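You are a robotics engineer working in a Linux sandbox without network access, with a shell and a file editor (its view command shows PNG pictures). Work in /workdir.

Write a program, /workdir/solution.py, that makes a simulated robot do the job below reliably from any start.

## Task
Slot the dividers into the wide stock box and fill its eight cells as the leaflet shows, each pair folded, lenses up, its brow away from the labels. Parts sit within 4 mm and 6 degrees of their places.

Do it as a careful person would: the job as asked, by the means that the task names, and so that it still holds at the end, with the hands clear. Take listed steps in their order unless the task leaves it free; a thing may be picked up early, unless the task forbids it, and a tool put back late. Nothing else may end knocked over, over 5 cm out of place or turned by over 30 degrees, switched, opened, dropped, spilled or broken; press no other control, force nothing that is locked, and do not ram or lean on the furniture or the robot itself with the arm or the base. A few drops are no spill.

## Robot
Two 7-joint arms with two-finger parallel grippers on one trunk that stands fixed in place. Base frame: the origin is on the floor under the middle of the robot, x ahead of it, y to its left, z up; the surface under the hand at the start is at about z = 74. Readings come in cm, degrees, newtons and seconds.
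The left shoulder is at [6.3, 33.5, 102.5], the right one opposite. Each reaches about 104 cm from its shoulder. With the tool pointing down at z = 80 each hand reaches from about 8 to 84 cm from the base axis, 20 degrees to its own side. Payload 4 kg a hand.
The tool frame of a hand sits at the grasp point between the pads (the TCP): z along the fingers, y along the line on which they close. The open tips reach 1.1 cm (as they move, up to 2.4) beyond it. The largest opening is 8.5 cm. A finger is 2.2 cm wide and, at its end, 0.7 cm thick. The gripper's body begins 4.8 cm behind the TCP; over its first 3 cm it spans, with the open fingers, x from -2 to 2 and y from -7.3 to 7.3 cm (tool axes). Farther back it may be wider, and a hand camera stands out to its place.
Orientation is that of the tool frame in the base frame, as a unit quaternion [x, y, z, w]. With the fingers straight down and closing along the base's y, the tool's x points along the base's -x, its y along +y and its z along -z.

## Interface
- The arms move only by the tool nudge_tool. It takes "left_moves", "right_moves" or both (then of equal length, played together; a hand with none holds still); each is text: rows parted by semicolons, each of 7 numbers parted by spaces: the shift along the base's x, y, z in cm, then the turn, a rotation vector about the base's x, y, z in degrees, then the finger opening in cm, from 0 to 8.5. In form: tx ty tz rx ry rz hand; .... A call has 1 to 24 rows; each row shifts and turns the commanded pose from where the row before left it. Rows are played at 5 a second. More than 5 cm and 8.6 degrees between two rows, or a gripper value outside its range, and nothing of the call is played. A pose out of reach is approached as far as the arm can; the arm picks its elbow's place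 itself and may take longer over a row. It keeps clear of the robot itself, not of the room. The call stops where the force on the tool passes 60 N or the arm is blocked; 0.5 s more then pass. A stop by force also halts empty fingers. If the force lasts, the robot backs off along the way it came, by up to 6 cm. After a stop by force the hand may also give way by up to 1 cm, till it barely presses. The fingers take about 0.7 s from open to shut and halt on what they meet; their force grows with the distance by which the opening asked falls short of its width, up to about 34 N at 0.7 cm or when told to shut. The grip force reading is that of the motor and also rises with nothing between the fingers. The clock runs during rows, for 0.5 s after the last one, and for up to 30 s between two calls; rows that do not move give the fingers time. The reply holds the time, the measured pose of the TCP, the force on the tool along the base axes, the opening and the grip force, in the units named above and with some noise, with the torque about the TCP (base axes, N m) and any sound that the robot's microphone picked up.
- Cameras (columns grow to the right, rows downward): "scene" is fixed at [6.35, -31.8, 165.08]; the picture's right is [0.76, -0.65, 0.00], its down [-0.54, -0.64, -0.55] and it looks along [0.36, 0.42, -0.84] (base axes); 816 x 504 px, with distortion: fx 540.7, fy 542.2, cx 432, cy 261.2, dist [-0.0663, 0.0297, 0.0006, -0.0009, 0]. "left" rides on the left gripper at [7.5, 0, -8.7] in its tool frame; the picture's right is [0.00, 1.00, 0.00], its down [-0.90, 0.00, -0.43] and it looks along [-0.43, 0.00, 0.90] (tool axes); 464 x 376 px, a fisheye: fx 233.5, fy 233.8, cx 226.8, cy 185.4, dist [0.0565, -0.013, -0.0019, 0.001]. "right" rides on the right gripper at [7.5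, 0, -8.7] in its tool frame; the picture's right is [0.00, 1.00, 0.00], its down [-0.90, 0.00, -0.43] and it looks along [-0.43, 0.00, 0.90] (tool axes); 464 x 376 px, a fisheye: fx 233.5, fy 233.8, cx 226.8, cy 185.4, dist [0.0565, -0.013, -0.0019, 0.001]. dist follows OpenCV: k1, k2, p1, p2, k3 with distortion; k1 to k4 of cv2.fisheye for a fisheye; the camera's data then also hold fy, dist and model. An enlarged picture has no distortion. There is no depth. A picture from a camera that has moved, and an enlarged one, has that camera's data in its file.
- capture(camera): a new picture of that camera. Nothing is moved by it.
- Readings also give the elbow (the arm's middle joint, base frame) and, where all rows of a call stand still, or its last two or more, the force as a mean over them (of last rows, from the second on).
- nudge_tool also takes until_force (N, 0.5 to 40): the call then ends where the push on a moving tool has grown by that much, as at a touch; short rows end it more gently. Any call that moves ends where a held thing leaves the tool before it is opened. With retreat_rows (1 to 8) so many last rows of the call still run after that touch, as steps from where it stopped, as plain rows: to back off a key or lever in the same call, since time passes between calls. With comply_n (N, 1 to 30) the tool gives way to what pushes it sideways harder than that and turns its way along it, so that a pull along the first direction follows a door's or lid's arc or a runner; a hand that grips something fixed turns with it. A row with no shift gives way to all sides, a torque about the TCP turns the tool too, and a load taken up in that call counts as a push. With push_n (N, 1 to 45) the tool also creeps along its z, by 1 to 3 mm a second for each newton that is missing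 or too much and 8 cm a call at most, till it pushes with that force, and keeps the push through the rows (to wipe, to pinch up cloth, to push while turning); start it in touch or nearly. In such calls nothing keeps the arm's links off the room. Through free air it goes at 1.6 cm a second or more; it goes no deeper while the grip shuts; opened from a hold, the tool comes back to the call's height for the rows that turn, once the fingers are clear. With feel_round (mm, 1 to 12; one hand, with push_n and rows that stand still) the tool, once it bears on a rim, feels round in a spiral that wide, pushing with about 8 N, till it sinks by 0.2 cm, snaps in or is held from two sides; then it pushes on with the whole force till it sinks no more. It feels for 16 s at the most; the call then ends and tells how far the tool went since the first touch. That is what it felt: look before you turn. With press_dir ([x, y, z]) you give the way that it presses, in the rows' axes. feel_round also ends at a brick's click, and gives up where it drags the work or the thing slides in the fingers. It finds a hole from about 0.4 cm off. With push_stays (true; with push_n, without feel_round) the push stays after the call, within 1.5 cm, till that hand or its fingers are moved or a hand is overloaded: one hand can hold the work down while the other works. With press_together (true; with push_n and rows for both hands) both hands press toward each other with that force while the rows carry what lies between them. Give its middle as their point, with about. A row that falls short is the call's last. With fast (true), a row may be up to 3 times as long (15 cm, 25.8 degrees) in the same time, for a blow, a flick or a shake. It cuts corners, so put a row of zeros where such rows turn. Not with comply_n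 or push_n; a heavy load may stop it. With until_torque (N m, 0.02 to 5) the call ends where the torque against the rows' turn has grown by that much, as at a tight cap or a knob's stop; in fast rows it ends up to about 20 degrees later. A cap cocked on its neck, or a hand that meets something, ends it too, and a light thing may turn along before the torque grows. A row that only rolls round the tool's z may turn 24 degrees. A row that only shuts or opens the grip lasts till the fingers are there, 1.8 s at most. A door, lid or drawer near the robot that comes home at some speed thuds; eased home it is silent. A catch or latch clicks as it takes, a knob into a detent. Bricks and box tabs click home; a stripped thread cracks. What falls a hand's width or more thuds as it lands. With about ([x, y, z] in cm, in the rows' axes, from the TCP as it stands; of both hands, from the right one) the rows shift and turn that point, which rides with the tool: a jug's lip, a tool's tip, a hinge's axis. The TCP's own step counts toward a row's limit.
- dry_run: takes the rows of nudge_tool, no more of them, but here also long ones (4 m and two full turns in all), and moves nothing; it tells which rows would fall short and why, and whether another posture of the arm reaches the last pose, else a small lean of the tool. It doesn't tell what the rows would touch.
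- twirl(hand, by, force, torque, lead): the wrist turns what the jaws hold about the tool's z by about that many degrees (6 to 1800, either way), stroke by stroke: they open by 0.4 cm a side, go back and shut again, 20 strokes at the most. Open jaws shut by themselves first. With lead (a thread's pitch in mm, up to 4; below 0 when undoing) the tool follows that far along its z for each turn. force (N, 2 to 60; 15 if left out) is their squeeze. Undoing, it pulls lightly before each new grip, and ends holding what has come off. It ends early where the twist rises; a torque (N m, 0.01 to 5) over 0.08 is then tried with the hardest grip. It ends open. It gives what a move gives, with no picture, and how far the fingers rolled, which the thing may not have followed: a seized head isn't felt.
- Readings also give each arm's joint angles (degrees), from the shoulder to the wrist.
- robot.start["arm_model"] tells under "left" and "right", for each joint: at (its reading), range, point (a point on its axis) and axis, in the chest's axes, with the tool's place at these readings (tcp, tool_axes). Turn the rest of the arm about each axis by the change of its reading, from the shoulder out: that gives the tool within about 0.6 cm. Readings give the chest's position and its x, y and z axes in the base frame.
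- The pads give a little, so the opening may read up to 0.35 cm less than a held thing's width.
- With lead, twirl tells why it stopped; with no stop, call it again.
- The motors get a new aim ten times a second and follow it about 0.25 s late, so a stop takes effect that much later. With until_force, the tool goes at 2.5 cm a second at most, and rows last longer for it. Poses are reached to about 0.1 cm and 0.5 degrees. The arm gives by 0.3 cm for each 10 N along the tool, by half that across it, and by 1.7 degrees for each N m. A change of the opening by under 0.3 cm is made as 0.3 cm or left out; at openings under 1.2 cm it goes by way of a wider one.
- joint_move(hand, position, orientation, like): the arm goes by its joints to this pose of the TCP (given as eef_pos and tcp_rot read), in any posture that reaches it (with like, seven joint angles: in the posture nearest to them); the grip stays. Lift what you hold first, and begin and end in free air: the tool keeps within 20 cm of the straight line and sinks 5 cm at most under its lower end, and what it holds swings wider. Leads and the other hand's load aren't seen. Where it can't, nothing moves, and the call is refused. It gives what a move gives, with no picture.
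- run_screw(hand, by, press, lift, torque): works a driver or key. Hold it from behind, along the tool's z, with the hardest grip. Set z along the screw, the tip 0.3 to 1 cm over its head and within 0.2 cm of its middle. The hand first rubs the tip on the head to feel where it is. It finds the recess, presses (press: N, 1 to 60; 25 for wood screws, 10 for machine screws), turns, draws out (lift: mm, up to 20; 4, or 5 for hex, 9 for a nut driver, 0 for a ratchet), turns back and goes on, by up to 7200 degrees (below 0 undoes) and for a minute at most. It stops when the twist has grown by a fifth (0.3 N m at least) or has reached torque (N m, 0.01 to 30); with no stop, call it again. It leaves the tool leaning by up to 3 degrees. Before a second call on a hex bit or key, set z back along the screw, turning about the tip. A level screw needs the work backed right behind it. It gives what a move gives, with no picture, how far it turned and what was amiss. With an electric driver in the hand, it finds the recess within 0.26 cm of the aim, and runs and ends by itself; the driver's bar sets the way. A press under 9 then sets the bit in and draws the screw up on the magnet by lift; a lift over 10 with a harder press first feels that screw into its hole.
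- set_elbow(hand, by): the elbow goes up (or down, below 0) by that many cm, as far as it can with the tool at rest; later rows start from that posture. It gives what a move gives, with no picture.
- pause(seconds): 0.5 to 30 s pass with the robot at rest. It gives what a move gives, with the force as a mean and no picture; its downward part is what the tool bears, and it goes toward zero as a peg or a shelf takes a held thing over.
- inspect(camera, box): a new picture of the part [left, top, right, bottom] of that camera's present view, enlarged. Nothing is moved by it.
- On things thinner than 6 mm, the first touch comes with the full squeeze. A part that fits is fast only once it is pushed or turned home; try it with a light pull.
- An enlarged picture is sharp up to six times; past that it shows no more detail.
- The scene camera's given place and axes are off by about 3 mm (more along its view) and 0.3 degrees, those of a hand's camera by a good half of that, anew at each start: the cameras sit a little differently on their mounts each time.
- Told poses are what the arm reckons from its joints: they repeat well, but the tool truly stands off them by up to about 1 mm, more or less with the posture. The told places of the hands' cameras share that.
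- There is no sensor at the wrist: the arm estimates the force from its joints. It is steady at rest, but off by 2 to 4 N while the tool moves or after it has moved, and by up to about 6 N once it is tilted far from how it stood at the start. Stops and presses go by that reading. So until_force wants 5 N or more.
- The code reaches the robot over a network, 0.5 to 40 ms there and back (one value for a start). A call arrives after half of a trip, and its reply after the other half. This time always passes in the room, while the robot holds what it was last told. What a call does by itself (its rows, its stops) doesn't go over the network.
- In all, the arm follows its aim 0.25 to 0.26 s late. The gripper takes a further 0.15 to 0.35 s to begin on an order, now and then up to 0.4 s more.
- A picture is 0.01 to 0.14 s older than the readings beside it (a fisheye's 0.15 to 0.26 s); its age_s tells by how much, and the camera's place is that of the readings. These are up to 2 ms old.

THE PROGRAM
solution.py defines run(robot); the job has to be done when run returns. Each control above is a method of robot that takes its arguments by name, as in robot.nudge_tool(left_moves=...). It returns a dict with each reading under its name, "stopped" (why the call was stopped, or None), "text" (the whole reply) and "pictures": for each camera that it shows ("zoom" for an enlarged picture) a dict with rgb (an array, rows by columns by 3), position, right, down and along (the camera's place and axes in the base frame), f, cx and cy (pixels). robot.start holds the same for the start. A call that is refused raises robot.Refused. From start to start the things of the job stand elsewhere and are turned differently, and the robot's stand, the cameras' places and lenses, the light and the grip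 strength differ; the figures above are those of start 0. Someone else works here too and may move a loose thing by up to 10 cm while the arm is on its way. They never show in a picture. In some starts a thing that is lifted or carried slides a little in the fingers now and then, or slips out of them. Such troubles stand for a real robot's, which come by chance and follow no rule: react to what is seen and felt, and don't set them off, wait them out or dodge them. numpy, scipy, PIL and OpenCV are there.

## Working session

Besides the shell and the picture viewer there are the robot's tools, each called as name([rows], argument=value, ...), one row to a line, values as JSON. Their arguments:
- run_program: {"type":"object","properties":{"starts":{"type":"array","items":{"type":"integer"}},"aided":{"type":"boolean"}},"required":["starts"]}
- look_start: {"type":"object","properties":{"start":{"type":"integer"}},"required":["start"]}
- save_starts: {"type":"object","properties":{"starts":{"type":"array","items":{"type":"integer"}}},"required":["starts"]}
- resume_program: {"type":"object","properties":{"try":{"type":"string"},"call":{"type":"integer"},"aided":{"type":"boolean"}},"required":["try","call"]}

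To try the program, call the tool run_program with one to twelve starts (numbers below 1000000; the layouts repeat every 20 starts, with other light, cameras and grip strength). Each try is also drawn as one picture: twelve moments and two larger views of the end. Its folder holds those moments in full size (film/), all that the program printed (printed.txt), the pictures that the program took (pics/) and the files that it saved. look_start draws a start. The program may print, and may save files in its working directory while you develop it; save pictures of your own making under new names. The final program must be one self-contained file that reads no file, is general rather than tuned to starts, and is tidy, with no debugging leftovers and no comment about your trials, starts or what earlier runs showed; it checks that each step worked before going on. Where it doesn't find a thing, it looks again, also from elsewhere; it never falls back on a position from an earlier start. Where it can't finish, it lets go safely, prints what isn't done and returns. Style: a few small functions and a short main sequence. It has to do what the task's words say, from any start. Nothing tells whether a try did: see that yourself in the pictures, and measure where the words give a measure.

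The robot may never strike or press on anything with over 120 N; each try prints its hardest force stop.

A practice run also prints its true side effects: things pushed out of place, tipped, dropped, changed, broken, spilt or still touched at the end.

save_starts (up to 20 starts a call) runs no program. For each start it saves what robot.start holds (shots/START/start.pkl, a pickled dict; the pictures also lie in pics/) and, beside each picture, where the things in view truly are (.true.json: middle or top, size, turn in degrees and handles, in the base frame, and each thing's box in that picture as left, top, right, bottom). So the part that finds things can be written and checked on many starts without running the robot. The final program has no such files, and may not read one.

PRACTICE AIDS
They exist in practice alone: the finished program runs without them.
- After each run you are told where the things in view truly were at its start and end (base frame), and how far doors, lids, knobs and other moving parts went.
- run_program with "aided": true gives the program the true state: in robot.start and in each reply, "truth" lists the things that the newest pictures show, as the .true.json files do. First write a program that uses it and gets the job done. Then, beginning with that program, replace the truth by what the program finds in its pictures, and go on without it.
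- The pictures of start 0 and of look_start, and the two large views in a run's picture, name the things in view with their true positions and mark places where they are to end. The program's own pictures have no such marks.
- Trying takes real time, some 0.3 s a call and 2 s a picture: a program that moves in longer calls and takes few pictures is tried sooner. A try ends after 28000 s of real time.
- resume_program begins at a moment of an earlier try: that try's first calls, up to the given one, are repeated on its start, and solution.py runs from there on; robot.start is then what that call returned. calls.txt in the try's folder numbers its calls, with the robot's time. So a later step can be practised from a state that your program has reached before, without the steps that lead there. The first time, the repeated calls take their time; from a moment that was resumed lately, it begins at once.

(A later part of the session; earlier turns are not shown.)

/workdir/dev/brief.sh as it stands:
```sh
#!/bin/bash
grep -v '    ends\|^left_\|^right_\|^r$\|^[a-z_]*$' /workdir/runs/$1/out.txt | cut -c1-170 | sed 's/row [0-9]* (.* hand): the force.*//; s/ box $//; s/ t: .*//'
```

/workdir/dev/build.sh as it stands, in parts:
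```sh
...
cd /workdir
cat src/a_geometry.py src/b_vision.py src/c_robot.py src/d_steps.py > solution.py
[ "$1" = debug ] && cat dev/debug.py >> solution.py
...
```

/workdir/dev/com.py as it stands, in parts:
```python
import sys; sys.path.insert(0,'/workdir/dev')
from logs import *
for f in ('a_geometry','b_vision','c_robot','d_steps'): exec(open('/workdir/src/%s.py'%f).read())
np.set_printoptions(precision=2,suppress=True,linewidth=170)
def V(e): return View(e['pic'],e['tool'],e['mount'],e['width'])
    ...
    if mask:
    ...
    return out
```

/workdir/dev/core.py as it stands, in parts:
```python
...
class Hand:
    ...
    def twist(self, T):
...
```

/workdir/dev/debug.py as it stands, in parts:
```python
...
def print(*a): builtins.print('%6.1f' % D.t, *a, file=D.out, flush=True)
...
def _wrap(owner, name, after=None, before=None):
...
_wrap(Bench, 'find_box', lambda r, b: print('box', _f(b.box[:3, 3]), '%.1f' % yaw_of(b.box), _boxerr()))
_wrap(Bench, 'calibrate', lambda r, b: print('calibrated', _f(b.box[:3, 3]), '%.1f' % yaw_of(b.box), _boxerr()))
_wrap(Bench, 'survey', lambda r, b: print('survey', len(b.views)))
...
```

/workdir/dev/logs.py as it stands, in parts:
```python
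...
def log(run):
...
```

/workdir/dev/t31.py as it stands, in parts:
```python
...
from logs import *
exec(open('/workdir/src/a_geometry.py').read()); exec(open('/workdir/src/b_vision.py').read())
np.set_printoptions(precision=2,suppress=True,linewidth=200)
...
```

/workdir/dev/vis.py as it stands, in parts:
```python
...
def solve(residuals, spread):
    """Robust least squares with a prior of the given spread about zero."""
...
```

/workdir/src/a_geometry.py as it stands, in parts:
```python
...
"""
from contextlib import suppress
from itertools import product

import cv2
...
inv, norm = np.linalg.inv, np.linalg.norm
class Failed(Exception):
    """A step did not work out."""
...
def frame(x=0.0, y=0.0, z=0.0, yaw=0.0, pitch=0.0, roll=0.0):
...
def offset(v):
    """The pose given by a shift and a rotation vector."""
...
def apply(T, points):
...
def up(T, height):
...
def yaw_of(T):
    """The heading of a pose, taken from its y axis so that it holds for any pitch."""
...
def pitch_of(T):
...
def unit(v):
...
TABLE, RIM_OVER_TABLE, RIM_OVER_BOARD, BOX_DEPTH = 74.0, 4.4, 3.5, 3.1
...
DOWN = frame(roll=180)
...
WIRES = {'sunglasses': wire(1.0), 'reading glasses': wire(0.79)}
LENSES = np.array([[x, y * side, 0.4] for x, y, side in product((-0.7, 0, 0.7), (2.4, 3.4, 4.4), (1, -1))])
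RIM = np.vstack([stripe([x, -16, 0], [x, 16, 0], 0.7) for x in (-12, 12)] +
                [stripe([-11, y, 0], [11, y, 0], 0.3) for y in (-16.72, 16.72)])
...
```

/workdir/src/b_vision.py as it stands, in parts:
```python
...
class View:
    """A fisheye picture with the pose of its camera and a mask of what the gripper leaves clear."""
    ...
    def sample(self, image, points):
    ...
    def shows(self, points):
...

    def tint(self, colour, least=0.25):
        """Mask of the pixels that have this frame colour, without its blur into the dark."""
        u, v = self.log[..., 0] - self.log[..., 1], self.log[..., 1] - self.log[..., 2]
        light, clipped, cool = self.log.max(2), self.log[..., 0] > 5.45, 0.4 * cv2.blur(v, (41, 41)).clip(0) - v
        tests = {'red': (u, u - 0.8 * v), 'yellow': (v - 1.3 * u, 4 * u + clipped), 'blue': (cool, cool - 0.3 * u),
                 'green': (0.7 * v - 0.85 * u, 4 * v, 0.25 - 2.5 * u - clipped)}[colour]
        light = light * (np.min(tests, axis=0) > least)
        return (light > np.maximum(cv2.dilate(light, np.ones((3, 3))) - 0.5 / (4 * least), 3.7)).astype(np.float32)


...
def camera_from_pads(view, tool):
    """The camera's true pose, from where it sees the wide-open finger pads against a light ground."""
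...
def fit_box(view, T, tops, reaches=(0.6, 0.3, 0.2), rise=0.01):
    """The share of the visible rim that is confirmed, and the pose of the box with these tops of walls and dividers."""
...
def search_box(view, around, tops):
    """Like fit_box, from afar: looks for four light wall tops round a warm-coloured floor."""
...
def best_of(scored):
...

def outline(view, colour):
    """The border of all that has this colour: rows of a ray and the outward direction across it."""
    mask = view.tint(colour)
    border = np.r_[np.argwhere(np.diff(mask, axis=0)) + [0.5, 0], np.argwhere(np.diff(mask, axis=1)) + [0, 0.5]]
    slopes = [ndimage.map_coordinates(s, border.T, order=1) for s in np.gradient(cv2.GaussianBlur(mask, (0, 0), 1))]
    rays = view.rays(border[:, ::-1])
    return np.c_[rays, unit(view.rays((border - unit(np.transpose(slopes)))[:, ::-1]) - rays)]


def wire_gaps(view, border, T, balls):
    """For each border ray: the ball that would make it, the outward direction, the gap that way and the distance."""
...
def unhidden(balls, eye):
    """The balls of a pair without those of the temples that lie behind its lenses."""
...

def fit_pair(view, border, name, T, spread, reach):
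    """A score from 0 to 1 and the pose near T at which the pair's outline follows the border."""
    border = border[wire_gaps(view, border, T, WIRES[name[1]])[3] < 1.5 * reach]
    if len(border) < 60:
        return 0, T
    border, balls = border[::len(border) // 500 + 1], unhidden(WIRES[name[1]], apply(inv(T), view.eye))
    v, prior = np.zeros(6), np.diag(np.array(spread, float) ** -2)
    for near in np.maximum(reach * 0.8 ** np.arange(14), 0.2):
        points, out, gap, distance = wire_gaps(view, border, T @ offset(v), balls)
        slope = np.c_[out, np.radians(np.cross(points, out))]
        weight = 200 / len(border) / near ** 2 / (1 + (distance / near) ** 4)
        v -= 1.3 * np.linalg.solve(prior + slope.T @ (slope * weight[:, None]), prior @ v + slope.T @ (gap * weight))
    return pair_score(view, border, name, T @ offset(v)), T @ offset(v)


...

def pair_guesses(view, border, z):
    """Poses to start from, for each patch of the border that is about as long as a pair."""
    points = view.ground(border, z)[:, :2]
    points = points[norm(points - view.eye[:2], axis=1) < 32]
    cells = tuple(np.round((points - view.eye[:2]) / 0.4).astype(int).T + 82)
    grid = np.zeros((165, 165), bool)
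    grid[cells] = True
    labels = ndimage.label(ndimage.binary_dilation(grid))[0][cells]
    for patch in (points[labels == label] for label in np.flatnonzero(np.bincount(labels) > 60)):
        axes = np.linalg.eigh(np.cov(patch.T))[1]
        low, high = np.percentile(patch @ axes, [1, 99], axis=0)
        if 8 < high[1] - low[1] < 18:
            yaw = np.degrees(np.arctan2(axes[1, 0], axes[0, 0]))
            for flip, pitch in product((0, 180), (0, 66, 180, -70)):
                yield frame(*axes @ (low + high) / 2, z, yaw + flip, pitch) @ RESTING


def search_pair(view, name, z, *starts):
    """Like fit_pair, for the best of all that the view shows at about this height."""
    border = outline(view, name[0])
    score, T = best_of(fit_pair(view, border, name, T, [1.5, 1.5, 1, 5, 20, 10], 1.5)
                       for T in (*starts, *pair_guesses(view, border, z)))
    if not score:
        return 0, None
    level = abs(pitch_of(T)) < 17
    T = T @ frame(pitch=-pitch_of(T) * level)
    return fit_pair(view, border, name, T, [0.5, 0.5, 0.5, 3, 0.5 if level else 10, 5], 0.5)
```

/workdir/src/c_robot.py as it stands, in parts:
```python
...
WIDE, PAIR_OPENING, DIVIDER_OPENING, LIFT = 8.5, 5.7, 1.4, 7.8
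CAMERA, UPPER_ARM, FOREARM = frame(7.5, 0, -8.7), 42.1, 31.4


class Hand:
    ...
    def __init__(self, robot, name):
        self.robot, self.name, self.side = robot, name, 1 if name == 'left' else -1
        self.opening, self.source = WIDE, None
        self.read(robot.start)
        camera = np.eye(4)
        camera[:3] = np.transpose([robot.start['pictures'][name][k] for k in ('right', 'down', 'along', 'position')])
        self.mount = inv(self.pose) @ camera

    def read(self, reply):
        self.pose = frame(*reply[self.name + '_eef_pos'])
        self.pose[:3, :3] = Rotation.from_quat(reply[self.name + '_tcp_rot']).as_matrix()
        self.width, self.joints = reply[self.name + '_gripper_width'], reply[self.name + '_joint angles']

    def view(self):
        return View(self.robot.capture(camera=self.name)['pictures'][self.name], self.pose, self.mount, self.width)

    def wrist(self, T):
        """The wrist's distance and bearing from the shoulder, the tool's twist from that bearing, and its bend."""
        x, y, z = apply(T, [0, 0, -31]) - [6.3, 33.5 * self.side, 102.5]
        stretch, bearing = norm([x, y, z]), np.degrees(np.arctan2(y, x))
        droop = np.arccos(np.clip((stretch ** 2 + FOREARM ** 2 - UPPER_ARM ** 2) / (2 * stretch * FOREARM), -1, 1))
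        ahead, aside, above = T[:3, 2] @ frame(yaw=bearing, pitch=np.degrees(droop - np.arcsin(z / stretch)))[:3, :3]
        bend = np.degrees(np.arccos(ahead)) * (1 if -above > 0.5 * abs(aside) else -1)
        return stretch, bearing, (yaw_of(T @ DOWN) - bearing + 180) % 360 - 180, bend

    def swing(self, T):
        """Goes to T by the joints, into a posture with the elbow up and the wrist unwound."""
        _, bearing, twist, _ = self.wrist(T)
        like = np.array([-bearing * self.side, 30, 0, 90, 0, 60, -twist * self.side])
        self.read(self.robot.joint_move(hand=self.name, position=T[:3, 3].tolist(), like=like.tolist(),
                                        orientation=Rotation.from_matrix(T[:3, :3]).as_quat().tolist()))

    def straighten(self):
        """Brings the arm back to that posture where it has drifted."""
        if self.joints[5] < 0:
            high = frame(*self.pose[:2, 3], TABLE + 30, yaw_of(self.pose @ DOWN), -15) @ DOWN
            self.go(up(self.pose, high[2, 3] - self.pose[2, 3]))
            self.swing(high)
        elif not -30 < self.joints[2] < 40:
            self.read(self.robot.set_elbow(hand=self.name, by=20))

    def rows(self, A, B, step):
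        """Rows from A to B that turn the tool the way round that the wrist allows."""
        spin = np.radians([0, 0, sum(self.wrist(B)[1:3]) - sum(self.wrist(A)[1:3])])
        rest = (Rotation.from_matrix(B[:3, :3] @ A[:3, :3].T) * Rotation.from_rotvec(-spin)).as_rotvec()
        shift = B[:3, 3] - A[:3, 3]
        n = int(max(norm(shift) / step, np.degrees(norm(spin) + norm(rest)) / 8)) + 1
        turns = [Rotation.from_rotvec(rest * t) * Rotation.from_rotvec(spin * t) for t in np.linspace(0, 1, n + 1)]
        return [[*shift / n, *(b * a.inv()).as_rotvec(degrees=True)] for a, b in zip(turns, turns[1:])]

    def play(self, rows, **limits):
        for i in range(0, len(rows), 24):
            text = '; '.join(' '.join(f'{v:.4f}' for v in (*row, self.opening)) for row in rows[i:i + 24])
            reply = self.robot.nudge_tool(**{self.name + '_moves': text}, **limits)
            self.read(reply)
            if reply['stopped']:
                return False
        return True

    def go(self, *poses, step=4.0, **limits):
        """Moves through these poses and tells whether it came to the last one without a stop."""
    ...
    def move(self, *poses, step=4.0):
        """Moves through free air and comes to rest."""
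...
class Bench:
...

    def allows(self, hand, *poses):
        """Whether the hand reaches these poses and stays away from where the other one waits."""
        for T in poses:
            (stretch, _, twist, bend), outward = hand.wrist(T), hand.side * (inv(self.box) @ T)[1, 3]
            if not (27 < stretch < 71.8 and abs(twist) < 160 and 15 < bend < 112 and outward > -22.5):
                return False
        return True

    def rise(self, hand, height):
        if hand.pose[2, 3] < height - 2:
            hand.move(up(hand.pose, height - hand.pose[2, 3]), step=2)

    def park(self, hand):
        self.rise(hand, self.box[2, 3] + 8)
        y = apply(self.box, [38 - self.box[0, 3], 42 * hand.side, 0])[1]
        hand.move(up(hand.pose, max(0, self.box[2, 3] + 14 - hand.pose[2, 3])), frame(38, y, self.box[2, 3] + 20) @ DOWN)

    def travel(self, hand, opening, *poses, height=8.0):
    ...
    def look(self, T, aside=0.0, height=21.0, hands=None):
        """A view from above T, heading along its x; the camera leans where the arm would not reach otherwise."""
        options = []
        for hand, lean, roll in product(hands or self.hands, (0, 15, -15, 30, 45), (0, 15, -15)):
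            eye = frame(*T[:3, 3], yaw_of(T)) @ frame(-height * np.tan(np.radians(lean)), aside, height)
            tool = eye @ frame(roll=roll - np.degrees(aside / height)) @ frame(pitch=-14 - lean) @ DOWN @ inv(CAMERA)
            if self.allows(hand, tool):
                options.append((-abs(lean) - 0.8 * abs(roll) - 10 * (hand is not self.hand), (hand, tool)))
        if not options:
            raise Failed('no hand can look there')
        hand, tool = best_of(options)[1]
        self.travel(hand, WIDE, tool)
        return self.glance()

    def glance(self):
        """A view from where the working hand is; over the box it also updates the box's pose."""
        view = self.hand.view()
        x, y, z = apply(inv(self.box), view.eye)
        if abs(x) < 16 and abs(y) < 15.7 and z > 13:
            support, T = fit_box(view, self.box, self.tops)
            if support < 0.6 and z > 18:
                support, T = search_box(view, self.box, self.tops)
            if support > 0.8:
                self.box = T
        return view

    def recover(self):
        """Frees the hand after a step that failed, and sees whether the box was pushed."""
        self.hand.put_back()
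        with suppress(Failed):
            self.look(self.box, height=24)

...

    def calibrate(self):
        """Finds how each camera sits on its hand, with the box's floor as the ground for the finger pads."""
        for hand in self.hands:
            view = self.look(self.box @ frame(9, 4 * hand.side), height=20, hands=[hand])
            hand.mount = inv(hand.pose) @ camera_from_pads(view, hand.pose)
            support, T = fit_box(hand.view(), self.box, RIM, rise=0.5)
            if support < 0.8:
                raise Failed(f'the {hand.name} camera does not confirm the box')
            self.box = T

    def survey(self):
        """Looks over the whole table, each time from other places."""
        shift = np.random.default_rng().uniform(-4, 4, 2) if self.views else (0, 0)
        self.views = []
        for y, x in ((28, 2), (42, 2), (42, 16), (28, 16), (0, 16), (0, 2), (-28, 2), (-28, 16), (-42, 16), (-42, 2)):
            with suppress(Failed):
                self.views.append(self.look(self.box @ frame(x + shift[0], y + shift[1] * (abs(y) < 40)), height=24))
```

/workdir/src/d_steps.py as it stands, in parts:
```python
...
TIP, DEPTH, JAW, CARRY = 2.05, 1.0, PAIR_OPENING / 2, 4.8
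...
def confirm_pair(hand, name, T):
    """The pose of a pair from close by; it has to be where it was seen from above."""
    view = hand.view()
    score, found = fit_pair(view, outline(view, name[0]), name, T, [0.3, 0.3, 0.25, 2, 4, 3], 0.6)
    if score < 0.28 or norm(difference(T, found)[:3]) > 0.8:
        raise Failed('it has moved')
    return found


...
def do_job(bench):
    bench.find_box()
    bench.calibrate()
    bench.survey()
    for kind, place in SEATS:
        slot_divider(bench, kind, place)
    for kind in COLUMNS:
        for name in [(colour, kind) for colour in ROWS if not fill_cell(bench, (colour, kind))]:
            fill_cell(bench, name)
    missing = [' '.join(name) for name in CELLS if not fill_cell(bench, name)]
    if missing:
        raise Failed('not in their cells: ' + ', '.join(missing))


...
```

View /tmp/m.png

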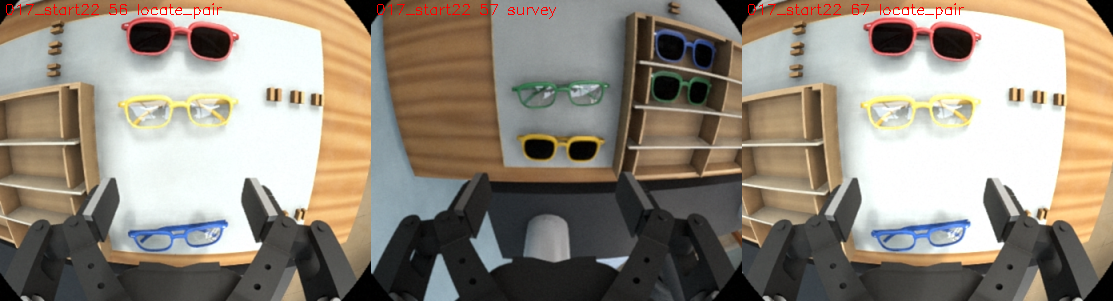

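```bash
cd /workdir; python - <<'E'
import re
p='src/c_robot.py'; s=open(p).read()
a=s.index('    def read(self, reply):'); b=s.index('    def play(self, rows')
s=s[:a]+'''    def read(self, reply):
        self.pose = frame(*reply[self.name + '_eef_pos'])
        self.pose[:3, :3] = Rotation.from_quat(reply[self.name + '_tcp_rot']).as_matrix()
        self.width, self.joints, self.elbow = (reply[f'{self.name}_{k}'] for k in ('gripper_width', 'joint angles', 'elbow'))

    def view(self):
        return View(self.robot.capture(camera=self.name)['pictures'][self.name], self.pose, self.mount, self.width)

    def posture(self, T):
        """How the arm stands with its tool at T and its elbow up."""
        x, y, z = apply(T, [0, 0, -WRIST]) - self.shoulder
        stretch, bearing = norm([x, y, z]), np.degrees(np.arctan2(y, x))
        slope = np.degrees(np.arcsin(z / stretch))
        upper, fore = (np.degrees(np.arccos(np.clip((stretch ** 2 + a * a - b * b) / (2 * stretch * a), -1, 1)))
                       for a, b in (LINKS, LINKS[::-1]))
        ahead, aside, above = T[:3, 2] @ frame(yaw=bearing, pitch=fore - slope)[:3, :3]
        bend = np.degrees(np.arccos(ahead)) * (1 if -above > 0.5 * abs(aside) else -1)
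        return Posture(stretch, bearing, 90 - slope - upper, bend, (yaw_of(T @ DOWN) - bearing + 180) % 360 - 180)

    def reaches(self, T):
        """Whether T is in reach, well away from where the shoulder or the wrist would flip over."""
        arm = self.posture(T)
        return 27 < arm.stretch < 71.8 and arm.lean > 10 and 15 < arm.bend < 112 and abs(arm.twist) < 160

    def swing(self, T):
        """Goes to T by the joints, into the posture with the elbow up and the wrist unwound."""
        arm = self.posture(T)
        like = np.array([-arm.bearing * self.side, arm.lean, 0, 90, 0, arm.bend, -arm.twist * self.side])
        self.read(self.robot.joint_move(hand=self.name, position=T[:3, 3].tolist(), like=like.tolist(),
                                        orientation=Rotation.from_matrix(T[:3, :3]).as_quat().tolist()))

    def straighten(self):
        """Brings the arm back to that posture where it has drifted."""
        if min(self.joints[1], self.joints[5]) < 0:
            high = frame(*self.pose[:2, 3], TABLE + 26, yaw_of(self.pose @ DOWN), -10) @ DOWN
            high[0, 3] = max(high[0, 3], 48)
            self.go(up(self.pose, high[2, 3] - self.pose[2, 3]))
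            self.swing(high)
        elif abs((self.elbow - self.shoulder) @ frame(yaw=self.posture(self.pose).bearing)[:3, 1]) > 10:
            self.read(self.robot.set_elbow(hand=self.name, by=20))

    def rows(self, A, B, step):
        """Rows from A to B that go round the shoulder and turn the tool the way that the wrist allows."""
        start, end = self.posture(A), self.posture(B)
        spin = np.radians([0, 0, end.bearing + end.twist - start.bearing - start.twist])
        rest = (Rotation.from_matrix(B[:3, :3] @ A[:3, :3].T) * Rotation.from_rotvec(-spin)).as_rotvec()
        for n in count(int(np.degrees(norm(spin) + norm(rest)) / 8) + 2):
            places = np.linspace(A[:3, 3], B[:3, 3], n) - self.shoulder
            radius = norm(places[:, :2], axis=1, keepdims=True)
            places[:, :2] *= np.maximum(min(radius[0, 0], radius[-1, 0], 42) / radius, 1)
            shifts = np.diff(places, axis=0)
            if norm(shifts, axis=1).max() < step:
                break
        turns = [Rotation.from_rotvec(rest * t) * Rotation.from_rotvec(spin * t) for t in np.linspace(0, 1, n)]
        return [[*shift, *(b * a.inv()).as_rotvec(degrees=True)] for shift, a, b in zip(shifts, turns, turns[1:])]

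'''+s[b:]
s=s.replace('''CAMERA, UPPER_ARM, FOREARM = frame(7.5, 0, -8.7), 42.1, 31.4
''','''CAMERA, LINKS, WRIST = frame(7.5, 0, -8.7), (42.1, 31.4), 31
# The wrist's distance and bearing from the shoulder, the upper arm's lean, the wrist's bend and the tool's twist.
Posture = namedtuple('Posture', 'stretch bearing lean bend twist')
''')
s=s.replace('''        self.opening, self.source = WIDE, None
''','''        self.shoulder, self.opening, self.source = np.array([6.3, 33.5 * self.side, 102.5]), WIDE, None
''')
a=s.index('    def allows(self'); b=s.index('    def rise(self')
s=s[:a]+'''    def allows(self, hand, *poses):
        """Whether the hand reaches these poses and stays away from where the other one waits."""
        return all(hand.side * (inv(self.box) @ T)[1, 3] > -22.5 and hand.reaches(T) for T in poses)

'''+s[b:]
s=s.replace('''        y = apply(self.box, [38 - self.box[0, 3], 42 * hand.side, 0])[1]
        hand.move(up(hand.pose, max(0, self.box[2, 3] + 14 - hand.pose[2, 3])), frame(38, y, self.box[2, 3] + 20) @ DOWN)
''','''        y, z = apply(self.box, [40 - self.box[0, 3], 42 * hand.side, 14])[1:]
        hand.move(up(hand.pose, max(0, z - hand.pose[2, 3])), frame(40, y, z + 2) @ DOWN)
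''')
s=s.replace("(0, 15, -15, 30, 45), (0, 15, -15))","(0, 15, -15, 30, -30, 45), (0, 15, -15))")
a=s.index('    def glance(self'); b=s.index('    def recover(self')
s=s[:a]+'''    def glance(self):
        """A view from where the working hand is; over the box it also updates the box's pose."""
        view = self.hand.view()
        x, y, z = apply(inv(self.box), view.eye)
        if abs(x) < 16 and abs(y) < 15.7 and z > 13:
            support, T = fit_box(view, self.box, self.tops)
            if support < 0.8 and abs(x) < 10 and abs(y) < 9 and z > 18:
                support, T = best_of([(support + 0.05, T), search_box(view, self.box, self.tops)])
            if support > 0.8:
                self.box = T
        return view

'''+s[b:]
a=s.index('    def calibrate(self'); b=s.index('    def survey(self')
s=s[:a]+'''    def calibrate(self, hand):
        """Finds how a camera sits on its hand, with the box's floor as the ground for the finger pads."""
        for x in (9, 7, 11):
            view = self.look(self.box @ frame(x, 4 * hand.side), height=20, hands=[hand])
            hand.mount = inv(hand.pose) @ camera_from_pads(view, hand.pose)
            support, T = search_box(self.look(self.box @ frame(x - 7), height=22, hands=[hand]), self.box, RIM)
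            if support > 0.75:
                self.box = T
                return
        raise Failed(f'the {hand.name} camera does not confirm the box')

'''+s[b:]
open(p,'w').write(s)

p='src/a_geometry.py'; s=open(p).read()
s=s.replace('''from contextlib import suppress
from itertools import product
''','''from collections import namedtuple
from contextlib import suppress
from functools import lru_cache
from itertools import count, product
''')
open(p,'w').write(s)

p='src/d_steps.py'; s=open(p).read()
s=re.sub(r'hand\.wrist\(([^()]*)\)\[2\]',r'hand.posture(\1).twist',s)
s=s.replace('''    bench.calibrate()
''','''    for hand in bench.hands:
        bench.calibrate(hand)
''')
open(p,'w').write(s)
E
grep -n 'wrist(' src/*.py dev/debug.py dev/plan.py; grep -n 'outline\|border' src/d_steps.py; cat dev/t31.py
```

```text
dev/debug.py:73:    if not r and not D.reply['stopped']: print('    SHORT', hand.name, _f(hand.pose[:3, 3]), _f(p[-1][:3, 3]), _f(hand.joints, 0), _f(hand.wrist(p[-1]), 0))
dev/plan.py:23:        try: b.look(T,**k); h,tool=got[0]; return '%s%d/%d'%(h.name[0],pitch_of(tool@DOWN),h.wrist(tool)[3])
dev/plan.py:33:            s+=' | %s %s y%+d p%d b%d,%d%s'%(h.name[0],look(frame(*T[:3,3],yaw_of(b.box))),np.sign(g[1,3]),np.degrees(np.arctan2(g[0,2],-g[2,2])),h.wrist(T@g)[3],h.wrist(b.box@CELLS[name]@g)[3],'' if p is None else ' STAGE %s p%d b%d'%((inv(b.box)@p)[:2,3].round(),pitch_of(p),h.wrist(p@g)[3]))
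174:    border = np.vstack([outline(view, colour) for colour in ROWS])
175:    others = view.ground(border[wire_gaps(view, border, T, WIRES[name[1]])[3] > 0.6], T[2, 3] + 0.4)
226:    score, found = fit_pair(view, outline(view, name[0]), name, T, [0.3, 0.3, 0.25, 2, 4, 3], 0.6)
244:    border, pads = outline(view, name[0]), frame(z=TIP - DEPTH)
246:    score, T = best_of(fit_pair(view, border, name, T, [0.5, 0.3, 0.5, 5, 15, 5], 0.7) for T in starts)
import sys; sys.path.insert(0,'/workdir/dev'); sys.path.insert(0,'/workdir')
from logs import *
exec(open('/workdir/src/a_geometry.py').read()); exec(open('/workdir/src/b_vision.py').read())
np.set_printoptions(precision=2,suppress=True,linewidth=200)
def top(key):
    T=SEATS[key]; l=DIVIDER_LENGTH[key[0]]*.45
    return stripe(*apply(T,[[-l,0,0],[l,0,0]]),0.3)
keys=list(SEATS); names=[k[0]+' divider '+k[1] for k in keys]; rows={}
for run in sys.argv[1:]:
    L=log(run); cnt={}
    for i,e in enumerate(L):
        b=[t for t in e['truth'] if t['name']=='wide stock box']
        if e['box'] is None: continue
        tb=frame(*b[0]['centre'][:2],e['box'][2,3],(b[0]['yaw']+45)%90-45) if b else e['box']
        v=View(e['pic'],e['tool'],e['mount'],e['width']); x,y,z=apply(inv(tb),v.eye)
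        if abs(x)>16 or abs(y)>15.7 or z<13 or e['tag']=='confirm_pair': continue
        cnt[e['tag']]=cnt.get(e['tag'],0)+1
        if cnt[e['tag']]>14: continue
        n=names.index(e['cur']) if e['cur'] in names else 6 if e['cur'] else 0; model=np.vstack([RIM]+[top(k) for k in keys[:n]])
        s,T=fit_box(v,tb@frame(0.15,-0.3),model); s2,T2=fit_box(v,tb@frame(1.6,-1.5),model)
        d=difference(tb,T)[[0,1,5]]; d2=difference(tb,T2)[[0,1,5]]
        rows.setdefault(e['tag'],[]).append([s,*d,s2 if norm(d2[:2]-d[:2])>.3 else 0])
        if s<0.75 or (b and norm(d[:2])>0.3): print(run,i,e['tag'],'%.2f'%s,d,'eye %.0f %.0f %.0f'%(x,y,z))
for k,r in rows.items(): r=np.array(r); print(k,len(r),'support',np.percentile(r[:,0],[0,5,50]),'err sd',r[:,1:4].std(0),'wrong fit support',np.percentile(r[:,4],[50,95,100]))
```

```bash
cd /workdir; python - <<'E'
p='src/b_vision.py'; s=open(p).read()
s=s.replace('''    def tint(self, colour, least=0.25):''','''    @lru_cache(16)
    def tint(self, colour, least=0.25):''')
s=s.replace('''def outline(view, colour):''','''@lru_cache(16)
def outline(view, colour):''')
a=s.index('def fit_pair('); b=s.index('def pair_guesses(')
s=s[:a]+'''def fit_pair(views, name, T, spread, reach):
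    """A score from 0 to 1 and the pose near T at which the pair follows the border of its colour in these views."""
    sights, balls = [], WIRES[name[1]]
    for view in views:
        border = outline(view, name[0])
        border = border[wire_gaps(view, border, T, balls)[3] < 1.5 * reach]
        if len(border) < 60:
            return 0, T
        sights.append((view, border[::len(border) // 500 + 1], unhidden(balls, apply(inv(T), view.eye))))
    v, prior = np.zeros(6), np.diag(np.array(spread, float) ** -2)
    for near in np.maximum(reach * 0.8 ** np.arange(14), 0.2):
        found = [wire_gaps(view, border, T @ offset(v), shown) for view, border, shown in sights]
        points, out, gap, distance = map(np.concatenate, zip(*found))
        slope = np.c_[out, np.radians(np.cross(points, out))]
        weight = 200 / len(gap) / near ** 2 / (1 + (distance / near) ** 4)
        v -= 1.3 * np.linalg.solve(prior + slope.T @ (slope * weight[:, None]), prior @ v + slope.T @ (gap * weight))
    T = T @ offset(v)
    return min(pair_score(view, border, name, T) for view, border, _ in sights), T


def pair_score(view, border, name, T):
    """How well a pair of this colour and kind at T explains the picture; lenses down needs clear evidence."""
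    (colour, kind), balls = name, WIRES[name[1]]
    explained = np.mean(np.exp(-(wire_gaps(view, border, T, balls)[3] / 0.25) ** 2))
    front = apply(T, balls[balls[:, 4] > 0, :3])
    covered = view.sample(view.tint(colour, 0.1), front)
    covered = covered.sum() / max(np.maximum(view.shows(front), covered).sum(), 0.6 * len(front))
    dark = np.mean(view.sample(view.log, apply(T, LENSES)).max(1) < 3.9)
    doubt = 0.4 if abs(unit(view.eye - T[:3, 3]) @ T[:3, 2]) > 0.5 else 0.8
    lenses = (1 if (dark > 0.3) == (kind == 'sunglasses') else doubt) * (1 if T[2, 2] > -0.5 else 0.85)
    return explained * covered * lenses


'''+s[b:]
a=s.index('def search_pair(')
s=s[:a]+'''def search_pair(view, name, z, *starts):
    """Like fit_pair, for the best of all that the view shows at about this height."""
    score, T = best_of(fit_pair([view], name, T, [1.5, 1.5, 1, 5, 20, 10], 1.5)
                       for T in (*starts, *pair_guesses(view, outline(view, name[0]), z)))
    if not score:
        return 0, None
    level = abs(pitch_of(T)) < 17
    T = T @ frame(pitch=-pitch_of(T) * level)
    return fit_pair([view], name, T, [0.5, 0.5, 0.5, 3, 0.5 if level else 10, 5], 0.5)
'''
open(p,'w').write(s)
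p='src/d_steps.py'; s=open(p).read()
s=s.replace('''    view = hand.view()
    score, found = fit_pair(view, outline(view, name[0]), name, T,''','''    score, found = fit_pair([hand.view()], name, T,''')
s=s.replace('''    border, pads = outline(view, name[0]), frame(z=TIP - DEPTH)''','''    pads = frame(z=TIP - DEPTH)''')
s=s.replace('''fit_pair(view, border, name, T, [0.5, 0.3''','''fit_pair([view], name, T, [0.5, 0.3''')
open(p,'w').write(s)
for p in ('dev/debug.py','dev/plan.py'):
    s=open(p).read(); s=s.replace('.wrist(','.posture(').replace("_wrap(Bench, 'calibrate', lambda r, b:","_wrap(Bench, 'calibrate', lambda r, b, h:"); open(p,'w').write(s)
E
python - <<'E'
exec(open('/workdir/dev/com.py').read())
L=log('017_start37'); name=('red','reading glasses')
v=V(L[86]); s,T=search_pair(v,name,76.2); print(s,T[:3,3])
s,T2=fit_pair([v,V(L[87])],name,T,[1.5,1.5,1.5,5,10,5],1.2); print(s,T2[:3,3],pitch_of(T2))
E
dev/brief.sh 017_start38 | awk '/== red reading/{f=1} f' | cut -c1-150 | grep -v set_elbow | head -24
```

```text
0.8372390371970223 [71.07 31.62 77.35]
0.7561539977261217 [70.98 31.42 75.24] 65.39506013768785
 734.9 == red reading glasses call 477
 744.9   located score 0.79 to cell [34.37 35.17 -3.55 -6.03 -1.05 -39.75] err [0.05 0.09 0.22 -0.20] tilt 2/7
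 744.9   plan left grasp [-1.30 3.40 0.44] axis [0.00 0.13 -0.99] flip True place None
 752.2   confirm 0.82 [-0.21 -0.06 -0.12 0.41 6.57 0.27] err [-0.16 0.18 0.10 0.04] tilt 7/7
 754.1   confirm 0.86 [0.11 0.01 0.02 0.09 0.04 -0.06] err [-0.07 0.11 0.11 -0.03] tilt 7/7
 766.2     SHORT left [34.26 8.42 84.92] [30.03 4.67 84.91] [176 -64 92 112 62 84 42] [44 -56 -124 52]
 766.2 red reading glasses: the left hand was stopped on its way
 793.1   located score 0.80 to cell [34.26 35.03 -3.44 -5.43 -1.24 -39.35] err [0.06 0.05 0.18 0.21] tilt 1/7
 793.1   plan left grasp [-1.30 3.40 0.44] axis [0.00 0.13 -0.99] flip False place None
 798.9   confirm 0.87 [0.08 -0.04 -0.17 -0.25 4.23 -0.28] err [0.10 -0.04 0.01 -0.07] tilt 4/7
 800.7   confirm 0.90 [-0.07 0.05 -0.01 -0.19 1.50 -0.21] err [0.07 0.05 0.00 -0.26] tilt 6/7
 807.4     SHORT left [36.68 10.87 84.84] [30.05 4.76 84.89] [175 -64 94 111 65 89 -95] [44 -56 56 52]
 807.4 red reading glasses: the left hand was stopped on its way
 828.6   located score 0.81 to cell [34.36 35.10 -3.38 -6.47 -0.90 -39.51] err [0.09 0.07 0.23 0.09] tilt 2/7
 828.6   plan left grasp [-1.30 3.39 0.64] axis [0.00 0.05 -1.00] flip True place None
 836.4   confirm 0.80 [-0.28 -0.04 -0.19 1.11 6.70 0.33] err [-0.16 0.22 0.04 0.36] tilt 7/7
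 838.2   confirm 0.87 [-0.00 0.01 -0.03 0.31 0.64 0.11] err [-0.16 0.22 0.01 0.43] tilt 7/7
 850.5     SHORT left [33.06 7.69 85.09] [30.01 4.76 85.07] [175 -62 92 115 63 80 48] [43 -54 -126 47]
 850.5 red reading glasses: the left hand was stopped on its way
 877.2   located score 0.76 to cell [34.67 35.03 -3.38 -5.49 -1.33 -43.07] err [0.12 -0.04 0.21 -0.24] tilt 1/7
 877.2   plan left grasp [-0.80 3.40 0.44] axis [0.00 0.13 -0.99] flip True place None
 885.5   confirm 0.81 [-0.24 -0.09 -0.25 -0.42 5.73 0.17] err [-0.12 0.05 -0.04 -0.05] tilt 6/7
 887.3   confirm 0.84 [-0.00 0.02 0.00 0.92 1.15 0.15] err [-0.11 0.07 -0.04 -0.00] tilt 7/7
 899.5     SHORT left [34.59 8.68 84.92] [30.56 4.71 84.85] [175 -63 94 111 61 83 44] [45 -55 -125 52]
```

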